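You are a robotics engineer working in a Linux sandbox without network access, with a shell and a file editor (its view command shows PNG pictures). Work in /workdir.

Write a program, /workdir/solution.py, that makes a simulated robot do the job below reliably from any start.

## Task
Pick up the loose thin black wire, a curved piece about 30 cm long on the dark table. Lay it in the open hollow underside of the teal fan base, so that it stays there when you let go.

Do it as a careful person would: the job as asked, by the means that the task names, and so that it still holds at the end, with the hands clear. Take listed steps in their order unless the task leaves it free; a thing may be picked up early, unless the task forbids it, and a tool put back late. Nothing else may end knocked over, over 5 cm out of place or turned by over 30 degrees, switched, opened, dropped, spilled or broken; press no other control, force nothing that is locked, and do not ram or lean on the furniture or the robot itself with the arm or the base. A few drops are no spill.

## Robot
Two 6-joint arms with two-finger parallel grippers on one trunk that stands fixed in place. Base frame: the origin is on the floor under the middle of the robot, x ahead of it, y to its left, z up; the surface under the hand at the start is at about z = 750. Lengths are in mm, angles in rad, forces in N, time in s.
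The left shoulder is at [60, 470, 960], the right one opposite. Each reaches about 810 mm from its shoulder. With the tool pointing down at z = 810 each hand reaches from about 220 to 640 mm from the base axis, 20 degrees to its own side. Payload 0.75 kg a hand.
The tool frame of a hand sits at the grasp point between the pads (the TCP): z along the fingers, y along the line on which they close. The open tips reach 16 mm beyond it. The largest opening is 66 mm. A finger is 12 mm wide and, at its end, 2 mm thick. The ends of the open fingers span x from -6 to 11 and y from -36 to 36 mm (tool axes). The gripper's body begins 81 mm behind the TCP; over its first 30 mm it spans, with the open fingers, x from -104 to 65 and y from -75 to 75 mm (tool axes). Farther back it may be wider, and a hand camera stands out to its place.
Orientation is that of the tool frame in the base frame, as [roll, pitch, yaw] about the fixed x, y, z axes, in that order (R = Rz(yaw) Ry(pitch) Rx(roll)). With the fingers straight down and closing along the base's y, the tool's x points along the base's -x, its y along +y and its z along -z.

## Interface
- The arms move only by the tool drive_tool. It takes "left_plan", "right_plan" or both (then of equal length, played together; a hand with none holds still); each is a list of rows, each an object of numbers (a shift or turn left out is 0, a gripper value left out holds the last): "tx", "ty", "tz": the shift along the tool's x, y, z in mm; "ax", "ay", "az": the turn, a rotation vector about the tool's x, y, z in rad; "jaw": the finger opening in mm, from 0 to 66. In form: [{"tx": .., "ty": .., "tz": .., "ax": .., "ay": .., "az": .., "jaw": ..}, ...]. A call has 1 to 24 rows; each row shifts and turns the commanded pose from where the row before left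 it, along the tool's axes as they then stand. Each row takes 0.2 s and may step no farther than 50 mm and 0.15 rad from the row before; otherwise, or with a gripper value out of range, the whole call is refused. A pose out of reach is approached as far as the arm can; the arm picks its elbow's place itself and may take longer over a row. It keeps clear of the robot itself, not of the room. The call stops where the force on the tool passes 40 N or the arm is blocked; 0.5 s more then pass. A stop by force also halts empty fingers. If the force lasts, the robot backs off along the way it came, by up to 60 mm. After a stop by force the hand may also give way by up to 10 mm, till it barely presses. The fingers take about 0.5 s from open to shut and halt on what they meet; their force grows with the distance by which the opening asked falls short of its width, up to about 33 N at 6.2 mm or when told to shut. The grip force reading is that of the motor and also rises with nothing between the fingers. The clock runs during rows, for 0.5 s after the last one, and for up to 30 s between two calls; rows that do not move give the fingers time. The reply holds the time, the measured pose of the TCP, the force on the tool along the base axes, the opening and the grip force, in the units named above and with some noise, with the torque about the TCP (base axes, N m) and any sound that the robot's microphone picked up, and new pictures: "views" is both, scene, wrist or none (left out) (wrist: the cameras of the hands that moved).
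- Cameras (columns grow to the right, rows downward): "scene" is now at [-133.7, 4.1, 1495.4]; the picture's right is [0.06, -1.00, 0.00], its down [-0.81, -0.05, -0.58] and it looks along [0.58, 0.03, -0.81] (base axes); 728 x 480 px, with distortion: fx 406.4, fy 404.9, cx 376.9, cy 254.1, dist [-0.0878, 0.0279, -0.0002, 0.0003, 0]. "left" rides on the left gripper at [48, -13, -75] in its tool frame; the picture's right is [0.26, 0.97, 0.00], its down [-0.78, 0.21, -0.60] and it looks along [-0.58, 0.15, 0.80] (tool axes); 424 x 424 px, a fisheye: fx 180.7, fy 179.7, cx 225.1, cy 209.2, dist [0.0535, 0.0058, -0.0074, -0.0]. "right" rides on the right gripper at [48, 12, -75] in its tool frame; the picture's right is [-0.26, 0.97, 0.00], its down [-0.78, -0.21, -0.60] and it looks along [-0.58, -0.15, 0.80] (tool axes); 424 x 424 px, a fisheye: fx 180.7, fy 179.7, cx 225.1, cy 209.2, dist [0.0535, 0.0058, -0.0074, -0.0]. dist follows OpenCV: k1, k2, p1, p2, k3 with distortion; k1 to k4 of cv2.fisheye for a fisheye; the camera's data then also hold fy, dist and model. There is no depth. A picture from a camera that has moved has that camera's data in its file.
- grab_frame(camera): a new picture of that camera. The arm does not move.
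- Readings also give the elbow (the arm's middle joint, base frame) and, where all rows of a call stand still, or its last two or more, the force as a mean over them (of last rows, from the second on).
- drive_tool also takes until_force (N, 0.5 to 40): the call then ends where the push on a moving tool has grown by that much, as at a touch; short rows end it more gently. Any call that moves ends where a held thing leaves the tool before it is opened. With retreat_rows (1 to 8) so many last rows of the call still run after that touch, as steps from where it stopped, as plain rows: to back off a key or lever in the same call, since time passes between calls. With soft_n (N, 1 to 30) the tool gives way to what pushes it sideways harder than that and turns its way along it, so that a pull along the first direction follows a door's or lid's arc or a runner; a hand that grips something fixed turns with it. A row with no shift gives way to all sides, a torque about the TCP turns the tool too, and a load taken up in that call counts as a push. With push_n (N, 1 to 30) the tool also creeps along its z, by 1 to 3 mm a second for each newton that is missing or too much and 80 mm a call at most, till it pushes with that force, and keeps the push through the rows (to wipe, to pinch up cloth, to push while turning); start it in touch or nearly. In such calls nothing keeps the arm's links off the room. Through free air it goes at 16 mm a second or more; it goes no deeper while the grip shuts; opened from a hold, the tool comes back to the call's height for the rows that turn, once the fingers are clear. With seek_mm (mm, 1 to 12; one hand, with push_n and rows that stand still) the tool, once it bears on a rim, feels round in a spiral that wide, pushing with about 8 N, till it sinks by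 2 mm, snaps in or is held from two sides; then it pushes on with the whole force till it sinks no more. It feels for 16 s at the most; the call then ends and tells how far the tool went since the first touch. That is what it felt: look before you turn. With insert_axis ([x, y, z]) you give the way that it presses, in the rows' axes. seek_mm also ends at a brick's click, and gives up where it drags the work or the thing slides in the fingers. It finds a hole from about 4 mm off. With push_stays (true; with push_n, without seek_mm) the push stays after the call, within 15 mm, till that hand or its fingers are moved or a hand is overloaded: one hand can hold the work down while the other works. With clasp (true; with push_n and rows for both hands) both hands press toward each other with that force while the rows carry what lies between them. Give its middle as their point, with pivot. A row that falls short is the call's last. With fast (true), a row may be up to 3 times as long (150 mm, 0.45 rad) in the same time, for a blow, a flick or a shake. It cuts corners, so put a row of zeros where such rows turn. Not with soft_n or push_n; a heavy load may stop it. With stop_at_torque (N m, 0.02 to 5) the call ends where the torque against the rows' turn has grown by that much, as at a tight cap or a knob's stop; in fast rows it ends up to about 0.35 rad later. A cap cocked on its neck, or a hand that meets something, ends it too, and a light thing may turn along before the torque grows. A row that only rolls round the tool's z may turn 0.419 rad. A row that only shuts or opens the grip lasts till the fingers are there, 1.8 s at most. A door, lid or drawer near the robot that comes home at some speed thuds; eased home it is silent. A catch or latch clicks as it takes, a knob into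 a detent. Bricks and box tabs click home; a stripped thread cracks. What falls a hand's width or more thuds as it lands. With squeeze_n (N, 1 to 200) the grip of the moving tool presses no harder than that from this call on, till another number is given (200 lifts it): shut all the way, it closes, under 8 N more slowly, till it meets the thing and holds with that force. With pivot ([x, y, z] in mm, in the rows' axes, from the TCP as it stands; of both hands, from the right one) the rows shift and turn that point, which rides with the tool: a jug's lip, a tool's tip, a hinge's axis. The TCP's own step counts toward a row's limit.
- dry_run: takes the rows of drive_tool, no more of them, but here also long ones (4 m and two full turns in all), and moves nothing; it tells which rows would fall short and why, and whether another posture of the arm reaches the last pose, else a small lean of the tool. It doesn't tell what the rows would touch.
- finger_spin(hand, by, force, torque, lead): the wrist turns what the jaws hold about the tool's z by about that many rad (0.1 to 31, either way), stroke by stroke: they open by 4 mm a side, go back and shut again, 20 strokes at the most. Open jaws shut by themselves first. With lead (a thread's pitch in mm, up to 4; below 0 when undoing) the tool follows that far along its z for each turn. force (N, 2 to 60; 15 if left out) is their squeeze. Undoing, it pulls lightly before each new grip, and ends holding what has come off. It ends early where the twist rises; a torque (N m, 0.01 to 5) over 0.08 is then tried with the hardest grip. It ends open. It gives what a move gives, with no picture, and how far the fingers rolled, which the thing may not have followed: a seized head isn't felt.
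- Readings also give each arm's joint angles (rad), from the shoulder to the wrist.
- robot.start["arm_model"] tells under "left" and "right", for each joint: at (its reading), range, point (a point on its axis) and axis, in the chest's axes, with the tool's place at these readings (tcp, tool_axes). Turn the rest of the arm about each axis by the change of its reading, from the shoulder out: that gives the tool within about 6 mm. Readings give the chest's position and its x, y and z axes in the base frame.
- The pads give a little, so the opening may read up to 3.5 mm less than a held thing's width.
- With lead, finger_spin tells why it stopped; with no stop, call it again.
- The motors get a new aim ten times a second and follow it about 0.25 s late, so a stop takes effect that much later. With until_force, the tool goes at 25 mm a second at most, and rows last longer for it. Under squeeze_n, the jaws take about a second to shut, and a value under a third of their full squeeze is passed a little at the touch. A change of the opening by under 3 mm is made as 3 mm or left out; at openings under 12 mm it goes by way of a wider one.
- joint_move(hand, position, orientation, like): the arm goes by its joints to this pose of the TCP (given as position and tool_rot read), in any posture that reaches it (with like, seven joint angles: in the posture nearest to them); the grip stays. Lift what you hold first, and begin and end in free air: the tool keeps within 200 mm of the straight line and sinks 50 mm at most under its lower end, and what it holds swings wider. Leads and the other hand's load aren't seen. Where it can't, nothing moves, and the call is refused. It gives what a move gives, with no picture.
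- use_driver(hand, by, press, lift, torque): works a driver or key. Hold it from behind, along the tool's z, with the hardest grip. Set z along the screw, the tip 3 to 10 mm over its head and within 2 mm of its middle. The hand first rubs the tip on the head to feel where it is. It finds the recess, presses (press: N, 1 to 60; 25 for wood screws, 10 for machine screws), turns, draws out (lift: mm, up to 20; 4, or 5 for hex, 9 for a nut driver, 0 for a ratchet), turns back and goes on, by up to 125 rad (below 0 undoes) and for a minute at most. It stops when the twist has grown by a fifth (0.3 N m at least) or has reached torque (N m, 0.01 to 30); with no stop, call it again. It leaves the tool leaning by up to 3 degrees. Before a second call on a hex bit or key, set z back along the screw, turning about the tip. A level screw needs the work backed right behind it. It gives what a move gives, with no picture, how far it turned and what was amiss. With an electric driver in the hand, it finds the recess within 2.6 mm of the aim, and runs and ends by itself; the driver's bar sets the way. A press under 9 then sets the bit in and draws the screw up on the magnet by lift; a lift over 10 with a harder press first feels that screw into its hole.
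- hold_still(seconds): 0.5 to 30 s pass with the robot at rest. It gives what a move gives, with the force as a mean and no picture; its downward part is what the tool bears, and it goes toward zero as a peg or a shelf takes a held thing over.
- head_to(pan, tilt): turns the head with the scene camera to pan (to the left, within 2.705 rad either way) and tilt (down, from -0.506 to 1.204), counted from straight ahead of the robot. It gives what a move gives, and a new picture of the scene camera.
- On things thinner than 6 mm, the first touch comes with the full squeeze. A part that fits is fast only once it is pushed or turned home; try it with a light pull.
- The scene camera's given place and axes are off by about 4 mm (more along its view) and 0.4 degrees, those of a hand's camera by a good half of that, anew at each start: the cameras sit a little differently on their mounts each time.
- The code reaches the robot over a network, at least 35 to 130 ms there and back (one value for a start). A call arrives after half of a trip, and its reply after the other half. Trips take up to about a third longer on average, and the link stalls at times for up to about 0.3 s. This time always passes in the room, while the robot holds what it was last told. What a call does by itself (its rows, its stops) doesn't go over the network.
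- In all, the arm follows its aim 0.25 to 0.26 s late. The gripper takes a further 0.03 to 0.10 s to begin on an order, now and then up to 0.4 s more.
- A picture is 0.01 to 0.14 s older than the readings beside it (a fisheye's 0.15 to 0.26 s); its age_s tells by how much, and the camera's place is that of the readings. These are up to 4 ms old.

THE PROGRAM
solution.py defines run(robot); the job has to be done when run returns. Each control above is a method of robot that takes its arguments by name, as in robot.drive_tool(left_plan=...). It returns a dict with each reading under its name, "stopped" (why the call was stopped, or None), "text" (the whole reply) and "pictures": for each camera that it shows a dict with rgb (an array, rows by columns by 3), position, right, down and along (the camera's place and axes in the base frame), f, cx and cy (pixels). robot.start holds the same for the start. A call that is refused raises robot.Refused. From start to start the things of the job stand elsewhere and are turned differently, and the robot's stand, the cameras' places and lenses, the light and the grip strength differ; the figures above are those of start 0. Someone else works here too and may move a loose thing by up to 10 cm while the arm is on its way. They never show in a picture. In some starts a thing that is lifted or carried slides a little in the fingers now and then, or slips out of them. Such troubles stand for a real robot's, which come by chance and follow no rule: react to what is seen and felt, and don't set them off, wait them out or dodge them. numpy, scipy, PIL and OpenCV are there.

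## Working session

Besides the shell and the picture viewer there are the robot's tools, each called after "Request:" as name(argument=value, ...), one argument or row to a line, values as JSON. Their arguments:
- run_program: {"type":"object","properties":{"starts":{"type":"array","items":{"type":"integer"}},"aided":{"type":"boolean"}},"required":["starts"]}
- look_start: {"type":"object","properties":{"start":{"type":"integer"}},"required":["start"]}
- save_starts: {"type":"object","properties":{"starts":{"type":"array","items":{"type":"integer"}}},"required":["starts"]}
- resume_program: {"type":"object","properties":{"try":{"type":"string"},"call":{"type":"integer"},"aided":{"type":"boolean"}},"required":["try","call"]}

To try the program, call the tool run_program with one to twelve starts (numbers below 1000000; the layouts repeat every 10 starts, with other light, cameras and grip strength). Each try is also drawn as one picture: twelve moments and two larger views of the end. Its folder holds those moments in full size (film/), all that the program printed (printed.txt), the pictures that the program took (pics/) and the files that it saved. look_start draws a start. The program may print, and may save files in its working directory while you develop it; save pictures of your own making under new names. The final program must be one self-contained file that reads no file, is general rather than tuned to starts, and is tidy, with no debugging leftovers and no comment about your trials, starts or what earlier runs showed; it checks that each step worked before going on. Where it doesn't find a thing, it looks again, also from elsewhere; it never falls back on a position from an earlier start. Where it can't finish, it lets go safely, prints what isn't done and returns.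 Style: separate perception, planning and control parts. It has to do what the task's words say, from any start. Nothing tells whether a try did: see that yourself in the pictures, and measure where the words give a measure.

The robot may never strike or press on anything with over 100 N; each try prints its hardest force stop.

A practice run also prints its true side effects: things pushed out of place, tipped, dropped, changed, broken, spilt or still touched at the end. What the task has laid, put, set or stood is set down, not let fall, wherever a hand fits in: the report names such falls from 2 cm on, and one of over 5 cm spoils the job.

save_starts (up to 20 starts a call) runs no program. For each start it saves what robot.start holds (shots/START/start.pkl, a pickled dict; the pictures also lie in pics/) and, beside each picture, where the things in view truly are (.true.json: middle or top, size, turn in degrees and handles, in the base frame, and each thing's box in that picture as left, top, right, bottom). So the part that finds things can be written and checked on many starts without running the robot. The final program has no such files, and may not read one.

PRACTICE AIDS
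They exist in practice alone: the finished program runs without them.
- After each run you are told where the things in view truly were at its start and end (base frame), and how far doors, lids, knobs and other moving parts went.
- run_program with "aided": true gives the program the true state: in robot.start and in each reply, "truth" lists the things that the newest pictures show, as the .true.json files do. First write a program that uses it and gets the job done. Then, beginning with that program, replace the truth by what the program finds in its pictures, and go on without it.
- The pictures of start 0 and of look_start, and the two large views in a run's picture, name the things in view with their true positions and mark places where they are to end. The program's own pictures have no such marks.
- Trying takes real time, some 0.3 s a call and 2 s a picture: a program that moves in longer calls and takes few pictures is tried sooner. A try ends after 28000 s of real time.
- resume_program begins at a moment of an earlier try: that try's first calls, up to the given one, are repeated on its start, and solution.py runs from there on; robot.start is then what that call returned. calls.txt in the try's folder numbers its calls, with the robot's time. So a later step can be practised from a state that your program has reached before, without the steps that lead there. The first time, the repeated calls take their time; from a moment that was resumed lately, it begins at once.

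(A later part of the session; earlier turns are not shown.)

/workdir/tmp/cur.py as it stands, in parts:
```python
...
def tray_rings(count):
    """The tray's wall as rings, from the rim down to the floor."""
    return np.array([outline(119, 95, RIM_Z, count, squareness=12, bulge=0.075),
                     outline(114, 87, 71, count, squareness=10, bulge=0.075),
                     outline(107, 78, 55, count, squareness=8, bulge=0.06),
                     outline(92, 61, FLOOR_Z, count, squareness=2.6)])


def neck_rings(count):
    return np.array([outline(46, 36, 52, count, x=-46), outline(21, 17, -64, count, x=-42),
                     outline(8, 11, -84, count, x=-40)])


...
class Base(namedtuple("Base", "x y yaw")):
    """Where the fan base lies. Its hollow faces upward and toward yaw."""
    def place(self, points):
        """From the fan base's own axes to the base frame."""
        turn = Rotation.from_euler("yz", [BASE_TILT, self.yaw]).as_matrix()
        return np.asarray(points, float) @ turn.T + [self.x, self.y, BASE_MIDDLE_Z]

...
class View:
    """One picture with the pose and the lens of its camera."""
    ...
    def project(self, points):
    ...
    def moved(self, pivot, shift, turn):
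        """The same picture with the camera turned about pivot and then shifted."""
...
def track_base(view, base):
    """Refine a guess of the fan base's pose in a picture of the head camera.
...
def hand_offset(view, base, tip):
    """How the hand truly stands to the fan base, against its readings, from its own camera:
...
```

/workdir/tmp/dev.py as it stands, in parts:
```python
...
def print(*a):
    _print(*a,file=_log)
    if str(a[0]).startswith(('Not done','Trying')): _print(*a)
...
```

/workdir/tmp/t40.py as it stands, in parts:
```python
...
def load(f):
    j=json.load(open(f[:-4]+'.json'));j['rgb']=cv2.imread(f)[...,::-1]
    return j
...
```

```bash
cd /workdir && export OMP_NUM_THREADS=1 OPENBLAS_NUM_THREADS=1 && cat > tmp/t55.py <<'E'
import sys,json,cv2,numpy as np,importlib.util,glob
spec=importlib.util.spec_from_file_location('s','/workdir/tmp/cur.py');S=importlib.util.module_from_spec(spec);spec.loader.exec_module(S)
B={0:(562,151,-7),1:(535,103,172),2:(474,188,-176),3:(547,140,-176),4:(544,145,-11),5:(481,188,166),6:(476,138,-7),7:(428,46,83),8:(473,180,-89),9:(516,193,3)}
t=[]
for f,box in (('runs/045_start157/pics/087_left',(130,0,340,210)),('runs/045_start159/pics/073_left',(150,0,360,210)),('runs/045_start158/pics/072_left',(130,0,340,210)),('runs/045_start152/pics/078_scene',None),('runs/045_start158/pics/079_scene',None),('runs/047_start144/pics/091_right',(150,60,360,270))):
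    p=json.load(open(f+'.json'));p['rgb']=cv2.imread(f+'.png')[...,::-1];v=S.View(p);l=int(f.split('start')[1].split('/')[0])%10
    b=S.Base(B[l][0],B[l][1],np.radians(B[l][2]))
    if v.fisheye:
        o=S.hand_offset(v,b,v.position+100*v.axes[2]);print(o and o[0].round(1))
        if o: v=v.moved(v.position+100*v.axes[2],*o)
    else: b=S.track_base(v,b)[0]
    if box is None:
        c=v.project(b.place([0,0,60])).astype(int);box=(c[0]-70,c[1]-70,c[0]+70,c[1]+70)
    sc=560/(box[2]-box[0]);im=cv2.resize(cv2.imread(f+'.png')[box[1]:box[3],box[0]:box[2]],(560,560),interpolation=cv2.INTER_CUBIC)
    for ring,col in ((S.neck_rings(40)[0],(0,0,255)),(S.tray_rings(60)[3],(0,255,255)),(S.RIM,(255,0,255))):
        for q in (v.project(b.place(ring))-box[:2]+.5)*sc: cv2.circle(im,tuple(np.clip(q,-999,999).astype(int)),1,col,-1)
    t.append(im)
cv2.imwrite('tmp/m.png',np.vstack([np.hstack(t[:3]),np.hstack(t[3:])]))
E
python3 tmp/t55.py
```

```text
[ 1.1 -0.8 -6.7]
[0.3 4.8 1.6]
[ 1.  -0.3 -9.2]
[ 1.1 -6.4  1.9]
```

View /workdir/tmp/m.png

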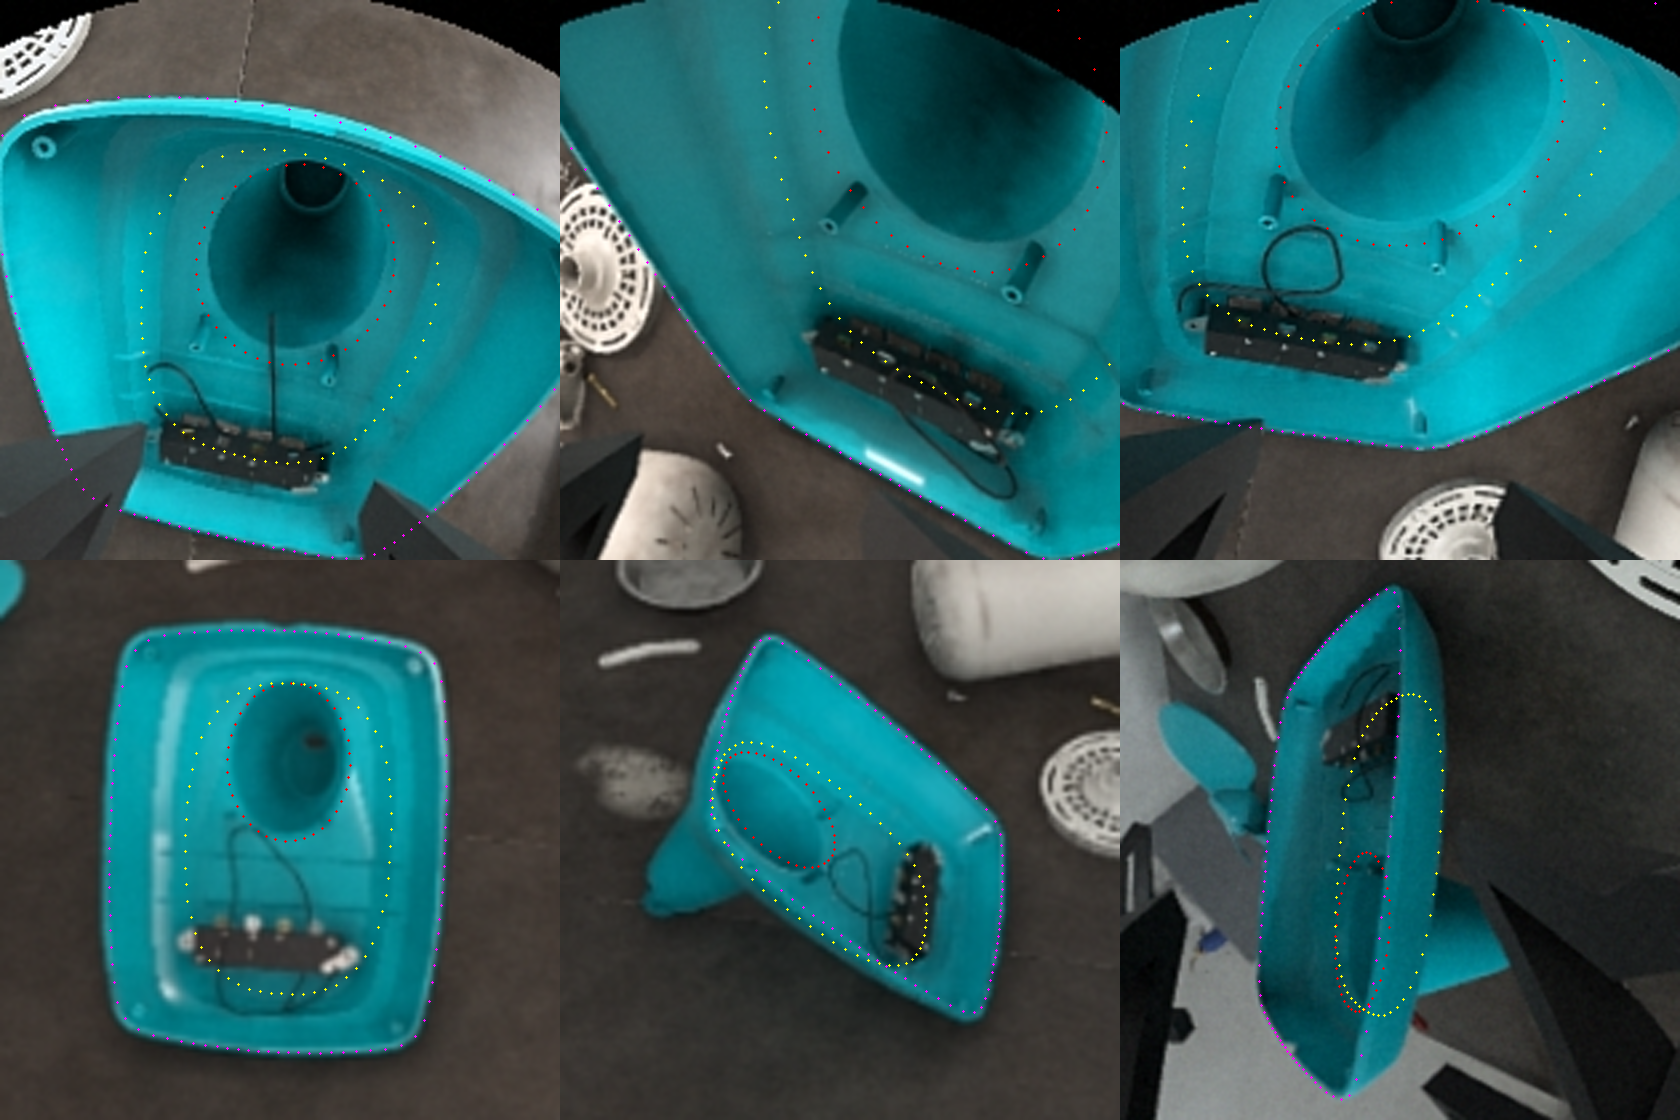

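```bash
cd /workdir && ls src tmp | head -120 && wc -l src/*.py && cat tmp/build.sh
```

```text
src:
a_head.py
b_percept.py
c_wire.py
d_more.py
e_plan.py
f_control.py
g_job.py

tmp:
a.txt
build.sh
cam.py
cur.py
dev.py
devlib.py
devplan.py
ends.py
ends2.py
endviews.pkl
endviews2.pkl
exp1.py
exp2.py
exp3.py
exp_head.py
final_v1.py
final_v2.py
final_v3.py
final_v4.py
final_v5.py
fit.pkl
fitshape.py
geo.py
hollow.pkl
hook_drop.py
hook_empty.py
hook_free.py
hook_hard.py
hook_res.py
hook_res2.py
hook_res3.py
hook_res4.py
hook_view.py
hull.py
l.txt
lib.py
m.png
m1.png
m1.py
m2.png
mk.sh
mont.py
opt1.py
pairs.pkl
pairs.py
real.pkl
rimfit.py
rod.py
sdf.npy
seq.pkl
shapes.pkl
side.py
src_v1
src_v2
src_v3
src_v4
src_v5
src_v6
src_v7
start.pkl
summ.py
t10.py
t11.py
t12.py
t13.py
t14.py
t15.py
t2.py
t20.py
t21.py
t22.py
t23.py
t24.py
t25.py
t3.py
t30.py
t31.py
t32.py
t33.py
t34.py
t35.py
t36.py
t37.py
t38.py
t39.py
t4.py
t40.py
t41.py
t42.py
t43.py
t5.py
t50.py
t51.py
t52.py
t53.py
t54.py
t55.py
t6.py
t7.py
t8.py
t9.py
t_base.py
t_wire.py
wr.py
  115 src/a_head.py
  208 src/b_percept.py
  228 src/c_wire.py
   38 src/d_more.py
  326 src/e_plan.py
  232 src/f_control.py
  297 src/g_job.py
 1444 total
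cd /workdir; cat src/[a-g]_*.py > solution.py; [ "$1" = final ] || cat tmp/dev.py >> solution.py; python3 -m py_compile solution.py
```

```bash
cd /workdir && cat src/a_head.py src/b_*.py
```

```text
"""Pick up the loose black wire and lay it in the hollow underside of the teal fan base.

The file has four parts: shapes, perception, planning and control.
Lengths are in mm and angles in rad, in the robot's base frame unless said otherwise.
"""
from collections import namedtuple
from contextlib import suppress
from itertools import combinations, product

import cv2
import numpy as np
from scipy import ndimage, sparse
from scipy.optimize import least_squares
from scipy.sparse import csgraph
from scipy.spatial import cKDTree
from scipy.spatial.transform import Rotation

# ======================================================================================
# Shapes
# ======================================================================================

TABLE_Z = 750.0
WIRE_LENGTH = 330.0
TIP = 16.0                   # how far the fingertips reach beyond the TCP
UP = np.array([0.0, 0.0, 1.0])

# The fan base rests on the end of its neck and on the low wall of its tray. Its own axes:
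# X runs down the slope of the tray, Y across it, Z out of the hollow.
BASE_TILT = np.radians(44.0)
BASE_MIDDLE_Z = TABLE_Z + 35.0
RIM_Z = 87.5
FLOOR_Z = 44.0


def unit(v):
    return v / (np.linalg.norm(v, axis=-1, keepdims=True) + 1e-12)


def outline(half_x, half_y, z, count, x=0.0, squareness=2.0, bulge=0.0):
    """A closed curve at height z: an ellipse, or a rounded rectangle with bulging sides."""
    angle = np.linspace(0.0, 2.0 * np.pi, count, endpoint=False)
    c, s = np.cos(angle), np.sin(angle)
    r = (np.abs(c) ** squareness + np.abs(s) ** squareness) ** (-1.0 / squareness)
    c, s = c * r, s * r
    return np.column_stack([x + half_x * c * (1.0 - bulge * s * s),
                            half_y * s * (1.0 - bulge * c * c), np.full(count, z)])


def grid(xs, ys, zs):
    return np.stack(np.meshgrid(xs, ys, zs, indexing="ij"), -1).reshape(-1, 3).astype(float)


def tray_rings(count):
    """The tray's wall as rings, from the rim down to the floor."""
    return np.array([outline(119, 95, RIM_Z, count, squareness=12, bulge=0.075),
                     outline(114, 87, 71, count, squareness=10, bulge=0.075),
                     outline(107, 78, 55, count, squareness=8, bulge=0.06),
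                     outline(92, 61, FLOOR_Z, count, squareness=2.6)])


def neck_rings(count):
    return np.array([outline(46, 36, 52, count, x=-46), outline(21, 17, -64, count, x=-42),
                     outline(8, 11, -84, count, x=-40)])


RIM = tray_rings(96)[0]
TRAY = np.vstack([RIM, *tray_rings(48)[1:]])
NECK = np.vstack(neck_rings(20))
SWITCH = np.array([[45, 75], [-53, 53], [FLOOR_Z, 71]], float)      # the speed switch in the hollow

# The hand with its fingers nearly shut, as boxes in tool axes. Each comes with the part of the
# usual clearance that it can do without, since the pose is known best at the fingertips.
HAND = [(np.array(box, float), spare) for box, spare in [
    ([[-6, 8], [-8, 8], [0, TIP]], 12.0),
    ([[-10, 12], [-20, 20], [-22, 0]], 8.0),
    ([[-16, 18], [-38, 38], [-81, -22]], 4.0),
    ([[-26, 26], [-75, 75], [-108, -76]], 0.0),      # rail
    ([[-34, 34], [-40, 40], [-108, -81]], 0.0),
    ([[30, 65], [-26, 26], [-92, -68]], 0.0),        # camera
    ([[-106, -30], [-24, 24], [-140, -86]], 0.0),    # bracket
    ([[-32, 32], [-32, 32], [-220, -108]], 0.0)]]    # wrist

# The plate that carries the arms overhangs the table: its front and top, from a shoulder.
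PLATE_AHEAD = 121.0
PLATE_BELOW = 127.0
PLATE_ROOM = 64.0            # how far ahead of it an upright hand can reach the table


def finger_bodies(opening):
    """The corners of the two fingers in tool axes, with a small margin."""
    for side in (-1.0, 1.0):
        inner = opening / 2.0 - 1.5
        yield np.vstack([grid([-6, 9], side * np.array([inner, inner + 6]), [TIP + 1.5]),
                         grid([-17, 19], side * np.array([inner, inner + 39]), [-26, -81])])


class Base(namedtuple("Base", "x y yaw")):
    """Where the fan base lies. Its hollow faces upward and toward yaw."""

    def place(self, points):
        """From the fan base's own axes to the base frame."""
        turn = Rotation.from_euler("yz", [BASE_TILT, self.yaw]).as_matrix()
        return np.asarray(points, float) @ turn.T + [self.x, self.y, BASE_MIDDLE_Z]

    def local(self, points):
        """From the base frame to the fan base's own axes."""
        turn = Rotation.from_euler("yz", [BASE_TILT, self.yaw]).as_matrix()
        return (np.asarray(points, float) - [self.x, self.y, BASE_MIDDLE_Z]) @ turn

    def spot(self, ahead, left, height):
        """The point so far ahead of its middle, to its left, and above the table."""
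        c, s = np.cos(self.yaw), np.sin(self.yaw)
        return np.array([self.x + c * ahead - s * left, self.y + s * ahead + c * left, TABLE_Z + height])


# ======================================================================================
# Perception
# ======================================================================================

class View:
    """One picture with the pose and the lens of its camera."""

    def __init__(self, picture):
        self.rgb = np.asarray(picture["rgb"], np.float32)
        self.position = np.array(picture["position"], float)
        self.axes = np.array([picture["right"], picture["down"], picture["along"]], float)
        self.focal = np.array([picture["f"], picture.get("fy", picture["f"])], float)
        self.centre = np.array([picture["cx"], picture["cy"]], float)
        self.dist = np.concatenate([np.asarray(picture.get("dist", []), float), np.zeros(5)])
        self.fisheye = picture.get("model") == "fisheye"
        self.clear = np.ones(self.rgb.shape[:2], np.uint8)     # 0 where the room is hidden
        if self.fisheye:
            self.clear[:] = 0
            cv2.circle(self.clear, tuple(int(c) for c in self.centre), int(1.13 * self.focal[0]), 1, -1)
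        red, green, blue = cv2.split(cv2.GaussianBlur(self.rgb, (0, 0), 0.7))
        cyan = np.minimum(green, blue)
        self.teal = (cyan - red) / (cyan + 20.0)

    def project(self, points):
        x, y, z = np.moveaxis((np.asarray(points, float) - self.position) @ self.axes.T, -1, 0)
        k = self.dist
        if self.fisheye:
            r = np.hypot(x, y) + 1e-9
            angle = np.minimum(np.arctan2(r, z), 1.7)
            a2 = angle * angle
            scale = angle * (1 + a2 * (k[0] + a2 * (k[1] + a2 * (k[2] + a2 * k[3])))) / r
            u, v = x * scale, y * scale
        else:
            a, b = x / np.maximum(z, 1.0), y / np.maximum(z, 1.0)
            r2 = np.minimum(a * a + b * b, 2.5)
            gain = 1 + r2 * (k[0] + r2 * (k[1] + r2 * k[4]))
            u = a * gain + 2 * k[2] * a * b + k[3] * (r2 + 2 * a * a)
            v = b * gain + k[2] * (r2 + 2 * b * b) + 2 * k[3] * a * b
        return np.stack([u, v], -1) * self.focal + self.centre

    def on_level(self, pixel, z):
        """The point at height z that shows at this pixel."""
        ray = np.append((pixel - self.centre) / self.focal, 1.0) @ self.axes
        guess = self.position + ray * (z - self.position[2]) / min(ray[2], -0.05)
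        fit = least_squares(lambda xy: self.project([*xy, z]) - pixel, guess[:2])
        return np.append(fit.x, z)

    @staticmethod
    def sample(image, pixels):
        return ndimage.map_coordinates(image, [pixels[..., 1], pixels[..., 0]], order=1)

    def shows(self, points):
        return self.sample(self.clear.astype(np.float32), self.project(points)) > 0.99

    def hide(self, corners):
        """Mark what lies behind a convex body as hidden."""
        corners = np.asarray(corners, float)
        share = np.linspace(0.0, 1.0, 5)[:, None, None, None]
        pixels = self.project(share * corners[:, None] + (1 - share) * corners).reshape(-1, 2)
        cv2.fillConvexPoly(self.clear, cv2.convexHull(np.clip(pixels, -4000, 4000).astype(np.int32)), 0)

    def moved(self, pivot, shift, turn):
        """The same picture with the camera turned about pivot and then shifted."""
        other = object.__new__(View)
        other.__dict__.update(self.__dict__)
        other.position = pivot + turn @ (self.position - pivot) + shift
        other.axes = self.axes @ turn.T
        return other


# ---- The fan base --------------------------------------------------------------------

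TEAL = 0.25


def base_contour(view, base, spacing=6.0):
    """Points on the fan base's outline as this camera sees it, and their outward normals
    in the picture. Tray and neck each show as a convex figure."""
    eye = base.local(view.position)
    ahead = unit(np.array([0.0, 0.0, 50.0]) - eye)
    side = unit(np.cross(ahead, [0.3, 1.0, 0.2]))
    frame = np.array([side, np.cross(ahead, side), ahead])

    def flat(points):
        seen = (points - eye) @ frame.T
        return seen[:, :2] / np.maximum(seen[:, 2:], 5.0)

    hulls = [part[cv2.convexHull(flat(part).astype(np.float32) * 1000, returnPoints=False)[:, 0]]
             for part in (TRAY, NECK)]
    points, normals = [], []
    for hull, other in (hulls, hulls[::-1]):
        closed = np.vstack([hull, hull[:1]])
        loop = resample(closed, spacing)[:-1]
        fence = flat(other)
        edges = np.roll(fence, -1, 0) - fence
        offsets = flat(loop)[:, None] - fence
        sides = edges[:, 0] * offsets[..., 1] - edges[:, 1] * offsets[..., 0]
        free = (sides > 0).any(1) & (sides < 0).any(1)
        pixels = view.project(base.place(loop))
        along = unit(np.roll(pixels, -1, 0) - np.roll(pixels, 1, 0))
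        normal = np.column_stack([along[:, 1], -along[:, 0]])
        normal *= np.sign(np.sum((pixels - pixels.mean(0)) * normal))
        points.append(loop[free])
        normals.append(normal[free])
    return np.vstack(points), np.vstack(normals)


def faces_base(view, base):
    """Whether this picture would show most of the fan base's outline."""
    return view.shows(base.place(base_contour(view, base)[0])).mean() > 0.5


def resample(line, spacing):
    """Evenly spaced points along a polyline, both ends included."""
    arc = np.concatenate([[0.0], np.cumsum(np.linalg.norm(np.diff(line, axis=0), axis=1))])
    at = np.linspace(0.0, arc[-1], max(2, int(round(arc[-1] / spacing)) + 1))
    return np.column_stack([np.interp(at, arc, column) for column in line.T])


def fit_contour(posed, start, prior, reaches):
    """Move the fan base's outline onto the teal edges of a picture.

    posed(x) gives the view and the base for the unknowns x, and prior holds the weights that
    keep each of them near zero. Returns x, the share of the outline that is in view, and the
    share of that which lies on an edge."""
    x = np.array(start, float)
    for reach in reaches:
        view, base = posed(x)
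        points, normals = base_contour(view, base)
        pixels = view.project(base.place(points))
        steps = np.arange(-reach - 1.5, reach + 1.6, 0.5)
        lines = pixels[:, None] + steps[:, None] * normals[:, None]
        # Teal is weighed by brightness, so that a blurred edge is found at its middle.
        cover = view.sample(np.maximum(view.teal, 0.0) * (view.rgb[..., 1] + 20.0), lines)
        teal = view.sample(view.teal, lines)
        drop = np.where((teal[:, :-6] > TEAL) & (teal[:, 6:] < 0.75 * teal[:, :-6]),
                        cover[:, :-6] - cover[:, 6:], 0.0)
        edges = lines[np.arange(len(lines)), drop.argmax(1) + 3]
        in_view = view.shows(base.place(points))
        found = in_view & (drop.max(1) > 0) & (view.sample(view.clear.astype(np.float32), edges) > 0.99)
        if found.sum() < 12:
            return x, in_view.mean(), 0.0

        def misfit(trial):
            trial_view, trial_base = posed(trial)
            offsets = trial_view.project(trial_base.place(points[found])) - edges[found]
            return np.concatenate([np.sum(offsets * normals[found], 1), trial * prior])

        fit = least_squares(misfit, x, loss="soft_l1", f_scale=reach / 6.0, max_nfev=8)
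        x = fit.x
    tolerance = 2.5 if view.fisheye else 1.2
    return x, in_view.mean(), np.sum(np.abs(fit.fun[:found.sum()]) < tolerance) / in_view.sum()


def track_base(view, base):
    """Refine a guess of the fan base's pose in a picture of the head camera.
    Returns the pose and the share of its outline that the picture confirms."""
    def posed(x):
        return (view.moved(view.position, x[3] * view.axes[2], np.eye(3)),
                Base(base.x + x[0], base.y + x[1], base.yaw + x[2] / 100.0))

    x, in_view, match = fit_contour(posed, np.zeros(4), np.array([0, 0, 0, 0.3]), (10, 6, 3, 2))
    return posed(x)[1], match if in_view > 0.45 else 0.0


def silhouette(view, base):
    mask = np.zeros(view.clear.shape, np.uint8)
    for part in (TRAY, NECK):
        pixels = np.clip(view.project(base.place(part)), -4000, 4000)
        cv2.fillConvexPoly(mask, cv2.convexHull(np.round(pixels).astype(np.int32)), 1)
    return mask


def find_base(view):
    """The fan base in a picture of the head camera, or None. Other teal things are told
    from it by their outline."""
    labels, count = ndimage.label(ndimage.binary_fill_holes(view.teal > TEAL))
    best, best_match = None, 0.7
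    for label in 1 + np.flatnonzero(np.bincount(labels.ravel(), minlength=count + 1)[1:] > 900):
        blob = labels == label
        rows, columns = np.nonzero(blob)
        pixels = np.column_stack([columns, rows]).astype(np.float32)
        anchors = [pixels.mean(0)]
        if len(pixels) > 5000:      # it may be two things that overlap in the picture
            spread = np.linalg.svd(pixels - anchors[0], full_matrices=False)[2][0]
            half = (pixels - anchors[0]) @ spread > 0
            anchors += [pixels[half].mean(0), pixels[~half].mean(0)]
        for anchor in anchors:
            middle = view.on_level(anchor, BASE_MIDDLE_Z + 40.0)
            guesses = []
            for yaw in np.radians(np.arange(0, 360, 12)):
                guess = Base(middle[0], middle[1], yaw)
                moments = cv2.moments(silhouette(view, guess))
                if moments["m00"] == 0:
                    continue
                shown = np.array([moments["m10"], moments["m01"]]) / moments["m00"]
                guess = Base(*(2 * middle - view.on_level(shown, middle[2]))[:2], yaw)
                mask = silhouette(view, guess) > 0
                guesses.append((np.sum(mask & blob) / np.sum((mask & (view.clear > 0)) | blob), guess))
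            for _, guess in sorted(guesses, reverse=True)[:4]:
                base, match = track_base(view, guess)
                if match > best_match:
                    best, best_match = base, match
            if best_match > 0.9:
                return best
    return best
```

```bash
cd /workdir && cat src/c_wire.py src/d_more.py
```

```text
# ---- The wire ------------------------------------------------------------------------

def line_kernels(count=16, length=3.5):
    """For each direction: a short line segment as a filter, and the unit step across it."""
    rows, columns = np.mgrid[-9:10, -9:10]
    for angle in np.arange(count) * np.pi / count:
        c, s = np.cos(angle), np.sin(angle)
        kernel = np.exp(-0.5 * (((columns * c + rows * s) / length) ** 2
                                + ((rows * c - columns * s) / 0.6) ** 2))
        yield (kernel / kernel.sum()).astype(np.float32), np.array([-s, c])


def shifted(image, step):
    move = np.array([[1, 0, -step[0]], [0, 1, -step[1]]], np.float32)
    return cv2.warpAffine(image, move, image.shape[1::-1], borderMode=cv2.BORDER_REPLICATE)


def dark_ridges(grey, ground, flank=3.0, length=3.5):
    """The crests of thin dark lines that have ground on both sides. Returns for each pixel how
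    much darker than its brighter-lit sides it is (as a logarithm; 0 off a crest), and the
    scatter of that figure on bare ground."""
    level = np.log(grey + 5.0)
    ground = ground.astype(np.float32)
    contrast = np.zeros_like(level)
    crest = np.zeros(level.shape, bool)
    for kernel, across in line_kernels(length=length):
        line = cv2.filter2D(level, -1, kernel)
        sides = shifted(line, flank * across), shifted(line, -flank * across)
        depth = np.minimum(*sides) - line - 0.5 * np.abs(sides[0] - sides[1])
        on_ground = np.minimum(shifted(ground, (flank + 1) * across), shifted(ground, -(flank + 1) * across))
        better = (depth > contrast) & (on_ground > 0.5)
        lowest = (line <= shifted(line, across)) & (line <= shifted(line, -across))
        contrast[better], crest[better] = depth[better], lowest[better]
    bare = ground > 0
    ripple = (line - 0.5 * (sides[0] + sides[1]))[bare]
    noise = 1.48 * np.median(np.abs(ripple)) if bare.any() else 1.0
    return contrast * crest, noise


def without_rules(contrast, weak, length):
    """Wipe out the long straight lines: they are edges and seams of the furniture."""
    crests = cv2.dilate((contrast > 1.5 * weak).astype(np.uint8), np.ones((2, 2), np.uint8))
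    rules = cv2.HoughLinesP(crests, 1, np.pi / 720, int(0.8 * length), minLineLength=length, maxLineGap=4)
    contrast = contrast.copy()
    for x0, y0, x1, y1 in [] if rules is None else rules.reshape(-1, 4).tolist():
        cv2.line(contrast, (x0, y0), (x1, y1), 0.0, 5)
    return contrast


def strands(contrast, weak, strong, gap):
    """Group crest pixels into strands. Yields (pixels, longest path through them, contrast)."""
    labels, count = ndimage.label(contrast > weak, np.ones((3, 3)))
    sizes = np.bincount(labels.ravel(), minlength=count + 1)
    peaks = np.bincount(labels[contrast > strong], minlength=count + 1)
    rows, columns = np.nonzero(((sizes >= 6) & (peaks > 0))[labels] & (labels > 0))
    if len(rows) < 2:
        return
    pixels = np.column_stack([columns, rows]).astype(float)
    pairs = cKDTree(pixels).query_pairs(gap, output_type="ndarray")
    steps = np.linalg.norm(pixels[pairs[:, 0]] - pixels[pairs[:, 1]], axis=1)
    graph = sparse.csr_matrix((steps ** 1.5, pairs.T), shape=(len(pixels),) * 2)
    count, group = csgraph.connected_components(graph, directed=False)
    for members in (np.flatnonzero(group == g) for g in range(count)):
        if len(members) < 10:
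            continue
        far = members[csgraph.dijkstra(graph, False, members[0])[members].argmax()]
        distance, before = csgraph.dijkstra(graph, False, far, return_predecessors=True)
        path = [members[distance[members].argmax()]]
        while path[-1] != far:
            path.append(before[path[-1]])
        line = ndimage.gaussian_filter1d(pixels[path], 2.0, axis=0, mode="nearest")
        yield pixels[members], line, float(np.mean(contrast[rows[members], columns[members]]))


def length_of(line):
    return float(np.linalg.norm(np.diff(line, axis=0), axis=1).sum())


# line: its course from end to end; points: all that is seen of it; worth: how much of its length
# lies on open table, which tells it from the seams and shadows of other things.
Wire = namedtuple("Wire", "line points contrast worth")


def table_ground(rgb, valid):
    """Where a plan view shows the dark table top, and where it is also bare all round."""
    smooth = cv2.medianBlur(rgb.astype(np.uint8), 9).astype(np.float32) + 5.0
    level = np.log(smooth.mean(2))
    warmth = np.log(smooth[..., 0] / smooth[..., 2])
    green = np.log(smooth[..., 1] / np.sqrt(smooth[..., 0] * smooth[..., 2]))
    ground = valid & (np.abs(warmth) < 0.5) & (np.abs(green) < 0.15)
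    if ground.sum() < 200:
        return ground, ground
    usual = np.median(level[ground])
    ground &= (level < usual + 0.55) & (level > usual - 0.9)
    glint = np.log(cv2.GaussianBlur(rgb.max(2), (0, 0), 0.8) + 5.0) - np.log(smooth.max(2))
    disc = cv2.getStructuringElement(cv2.MORPH_ELLIPSE, (13, 13))
    uneven = cv2.morphologyEx(level, cv2.MORPH_GRADIENT, disc) > 0.3
    flaws = valid & (~ground | (glint > 0.1 + 4.5 * np.median(np.abs(glint[ground]))))
    return ground, ~uneven & (cv2.dilate(flaws.astype(np.uint8), disc) == 0)


def heading_out(line):
    """The direction in which a line runs out at its last point."""
    return unit(line[-1] - line[max(len(line) - 6, 0)])


def joined(wires, gap):
    """Join strands that continue one another: a glint hides a short stretch of the wire."""
    wires = list(wires)
    while True:
        links = []
        for (i, first), (j, second) in combinations(enumerate(wires), 2):
            if max(first.contrast, second.contrast) > 2.2 * min(first.contrast, second.contrast):
                continue
            for a, b in product((first.line, first.line[::-1]), (second.line, second.line[::-1])):
                jump = b[-1] - a[-1]
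                distance = np.linalg.norm(jump)
                in_line = min(heading_out(a) @ jump, -heading_out(b) @ jump) > 0.85 * distance - 2.0
                if distance < gap and in_line and heading_out(a) @ heading_out(b) < -0.5:
                    links.append((distance, i, j, np.vstack([a, b[::-1]])))
        if not links:
            return wires
        _, i, j, line = min(links, key=lambda link: link[0])
        second, first = wires.pop(j), wires.pop(i)
        contrast = np.average([first.contrast, second.contrast], weights=[len(first.line), len(second.line)])
        wires.append(Wire(resample(line, 3.0), np.vstack([first.points, second.points]), contrast,
                          first.worth + second.worth))


def wires_on_table(view, low, high, cell):
    """Thin dark strands on the table between two corners, the most wire-like first.
    They are sought in a plan view with this cell size."""
    plan = grid(np.arange(low[0], high[0], cell), [0], [TABLE_Z + 1.0])[None] \
        + grid([0], np.arange(low[1], high[1], cell), [0])[:, None]
    pixels = view.project(plan).astype(np.float32)
    rgb = cv2.remap(view.rgb, pixels, None, cv2.INTER_CUBIC).clip(0, 255)
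    valid = cv2.erode(cv2.remap(view.clear, pixels, None, cv2.INTER_NEAREST), np.ones((3, 3))) > 0
    ground, bare = table_ground(rgb, valid)
    contrast, noise = dark_ridges(rgb.mean(2), ground)

    def lift(cells):
        return np.column_stack([np.asarray(low[:2]) + cell * cells, np.full(len(cells), TABLE_Z + 1.0)])

    weak = max(2.2 * noise, 0.03)
    wires = []
    for cells, line, depth in strands(without_rules(contrast * valid, weak, 230.0 / cell), weak, 1.7 * weak, 6.0):
        line = resample(lift(line), 3.0)
        length = length_of(line)
        bow = np.linalg.svd(line - line.mean(0), compute_uv=False)[1] / np.sqrt(len(line))
        if bow < 0.004 * length or length > 1.4 * WIRE_LENGTH:
            continue        # an edge or a seam of the table
        on_bare = bare[cells[:, 1].astype(int), cells[:, 0].astype(int)].mean()
        bushy = cell * len(cells) > 2.6 * length
        wires.append(Wire(line, lift(cells), depth, length * on_bare * (0.4 if bushy else 1.0)))
    return sorted(joined(wires, 32.0), key=lambda wire: -wire.worth * min(wire.contrast, 0.15))


def distance_to(wire, points):
    """How near a strand comes to these points, seen from above."""
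    return cKDTree(wire.line[:, :2]).query(np.asarray(points)[:, :2])[0].min()


def likeness(wire):
    """How sure a strand is to be the wire: seams and scratches are fainter."""
    return min(wire.worth, 150.0) * (min(wire.contrast, 0.16) - 0.05)


def is_plain(wire):
    return likeness(wire) > 5.5 and wire.contrast > 0.095


def likely_course(view, wires):
    """Where the wire may run on the table: the best strand, the like strands near it, and their
    ends carried on where they pass out of view. None if no strand is like a wire."""
    if not wires or wires[0].worth < 45.0 or wires[0].contrast < 0.07:
        return None
    best = wires[0]
    lines = [wire.line for wire in wires if wire.worth > 30.0 and wire.contrast > 0.65 * best.contrast
             and distance_to(wire, best.line) < 130.0]
    missing = np.clip(WIRE_LENGTH - sum(map(length_of, lines)), 0.0, 120.0)
    onward = [end[-1] + np.linspace(0.0, 0.6 * missing, 8)[:, None] * heading_out(end)
              for line in lines for end in (line, line[::-1])
              if not view.shows(end[-1:] + 15.0 * heading_out(end))[0]]
    return np.vstack(lines + onward)


def wire_shift(view, wire, place, reach, cell):
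    """How far a view shows the traced wire from where it was taken to lie at this place.
    None if the view does not show that wire there."""
    found = [near.points for near in wires_on_table(view, place - reach - 20.0, place + reach + 20.0, cell)
             if near.contrast > 0.4 * wire.contrast]
    distance = np.linalg.norm(wire.line - place, axis=1)
    expected = wire.line[(distance < reach) & view.shows(wire.line)]
    if not found or len(expected) < 10:
        return None
    found = np.vstack(found)
    tree, shift = cKDTree(found), np.zeros(3)
    distance = np.linalg.norm(expected - place, axis=1)
    for tolerance in (20.0, 14.0, 9.0, 6.0, 6.0):
        gap, index = tree.query(expected + shift)
        weight = (gap < tolerance) / (100.0 + distance ** 2)
        if not weight.any():
            return None
        shift = np.average(found[index] - expected, axis=0, weights=weight)
    return shift if np.mean(gap < 4.0 + 0.06 * distance) > 0.6 else None


def strand_at_tip(grey, pixel):
    """How plainly a thin dark strand starts at a fingertip in a picture of the hand's own camera:
    its mean contrast along the best track away from the tip."""
    half = 56
    column, row = np.round(pixel).astype(int)
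    grey = grey[row - half:row + half, column - half:column + half]
    ridges = np.maximum(*(dark_ridges(grey, np.ones_like(grey), flank)[0] for flank in (3.0, 5.0)))
    rows = ndimage.maximum_filter1d(np.minimum(ridges, 0.2), 2, axis=1)[half - 8:half - 44:-1]
    best = np.where(np.abs(np.arange(2 * half) - half) < 14, 0.0, -np.inf)
    for line in rows:
        best = ndimage.maximum_filter1d(best, 3) + line
    return best.max() / len(rows)


def darkened(before, after):
    """A grey picture of what is dark in the second of two views from one place, and was not
    in the first. The arm may have crept by a few pixels between them."""
    darkest = ndimage.minimum_filter(cv2.GaussianBlur(before.rgb.mean(2), (0, 0), 0.8), 7)
    return 100.0 * np.minimum((after.rgb.mean(2) + 10.0) / (darkest + 10.0), 1.0)


def view_past(picture, bodies):
    """A view with the robot's own parts marked as hiding the room."""
    view = View(picture)
    for corners in bodies:
        ahead = (corners - view.position) @ view.axes[2]
        if ahead.max() > 20.0:
            view.hide(corners)
    return view


def hand_offset(view, base, tip):
    """How the hand truly stands to the fan base, against its readings, from its own camera:
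    a shift and a turn about the fingertips. None if the picture does not confirm the base."""
    def posed(x):
        return view.moved(tip, x[:3], Rotation.from_rotvec(x[3:] / 100.0).as_matrix()), base

    prior = np.array([0.15, 0.15, 0.25, 0.35, 0.35, 0.35])
    x, in_view, match = fit_contour(posed, np.zeros(6), prior, (22, 14, 8, 5, 3))
    if in_view < 0.18 or match < 0.65 or np.linalg.norm(x[:3]) > 35.0 or np.linalg.norm(x[3:]) > 16.0:
        return None
    return x[:3], Rotation.from_rotvec(x[3:] / 100.0).as_matrix()


def hangs_over_rim(view, base, tip):
    """Whether the hand's camera shows a dark strand that runs out across the edge of the low wall."""
    offset = hand_offset(view, base, tip)
    if offset is not None:
        view = view.moved(tip, *offset)
    rim, wall = np.hsplit(resample(np.hstack(tray_rings(400)[:2, np.arange(-80, 80)]), 1.0), 2)
    band = base.place(rim + np.arange(1.5, 6.0)[:, None, None] * unit(wall - rim))
    green = np.log(view.sample(view.rgb[..., 1], view.project(band)) + 10.0)
    dips = (ndimage.grey_closing(green, (1, 9)) - green) * ndimage.minimum_filter1d(view.shows(band), 17, axis=1)
    track = dips[0]
    for row in dips[1:]:
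        track = np.minimum(ndimage.maximum_filter1d(track, 5), row)
    return track.max() > 0.18
```

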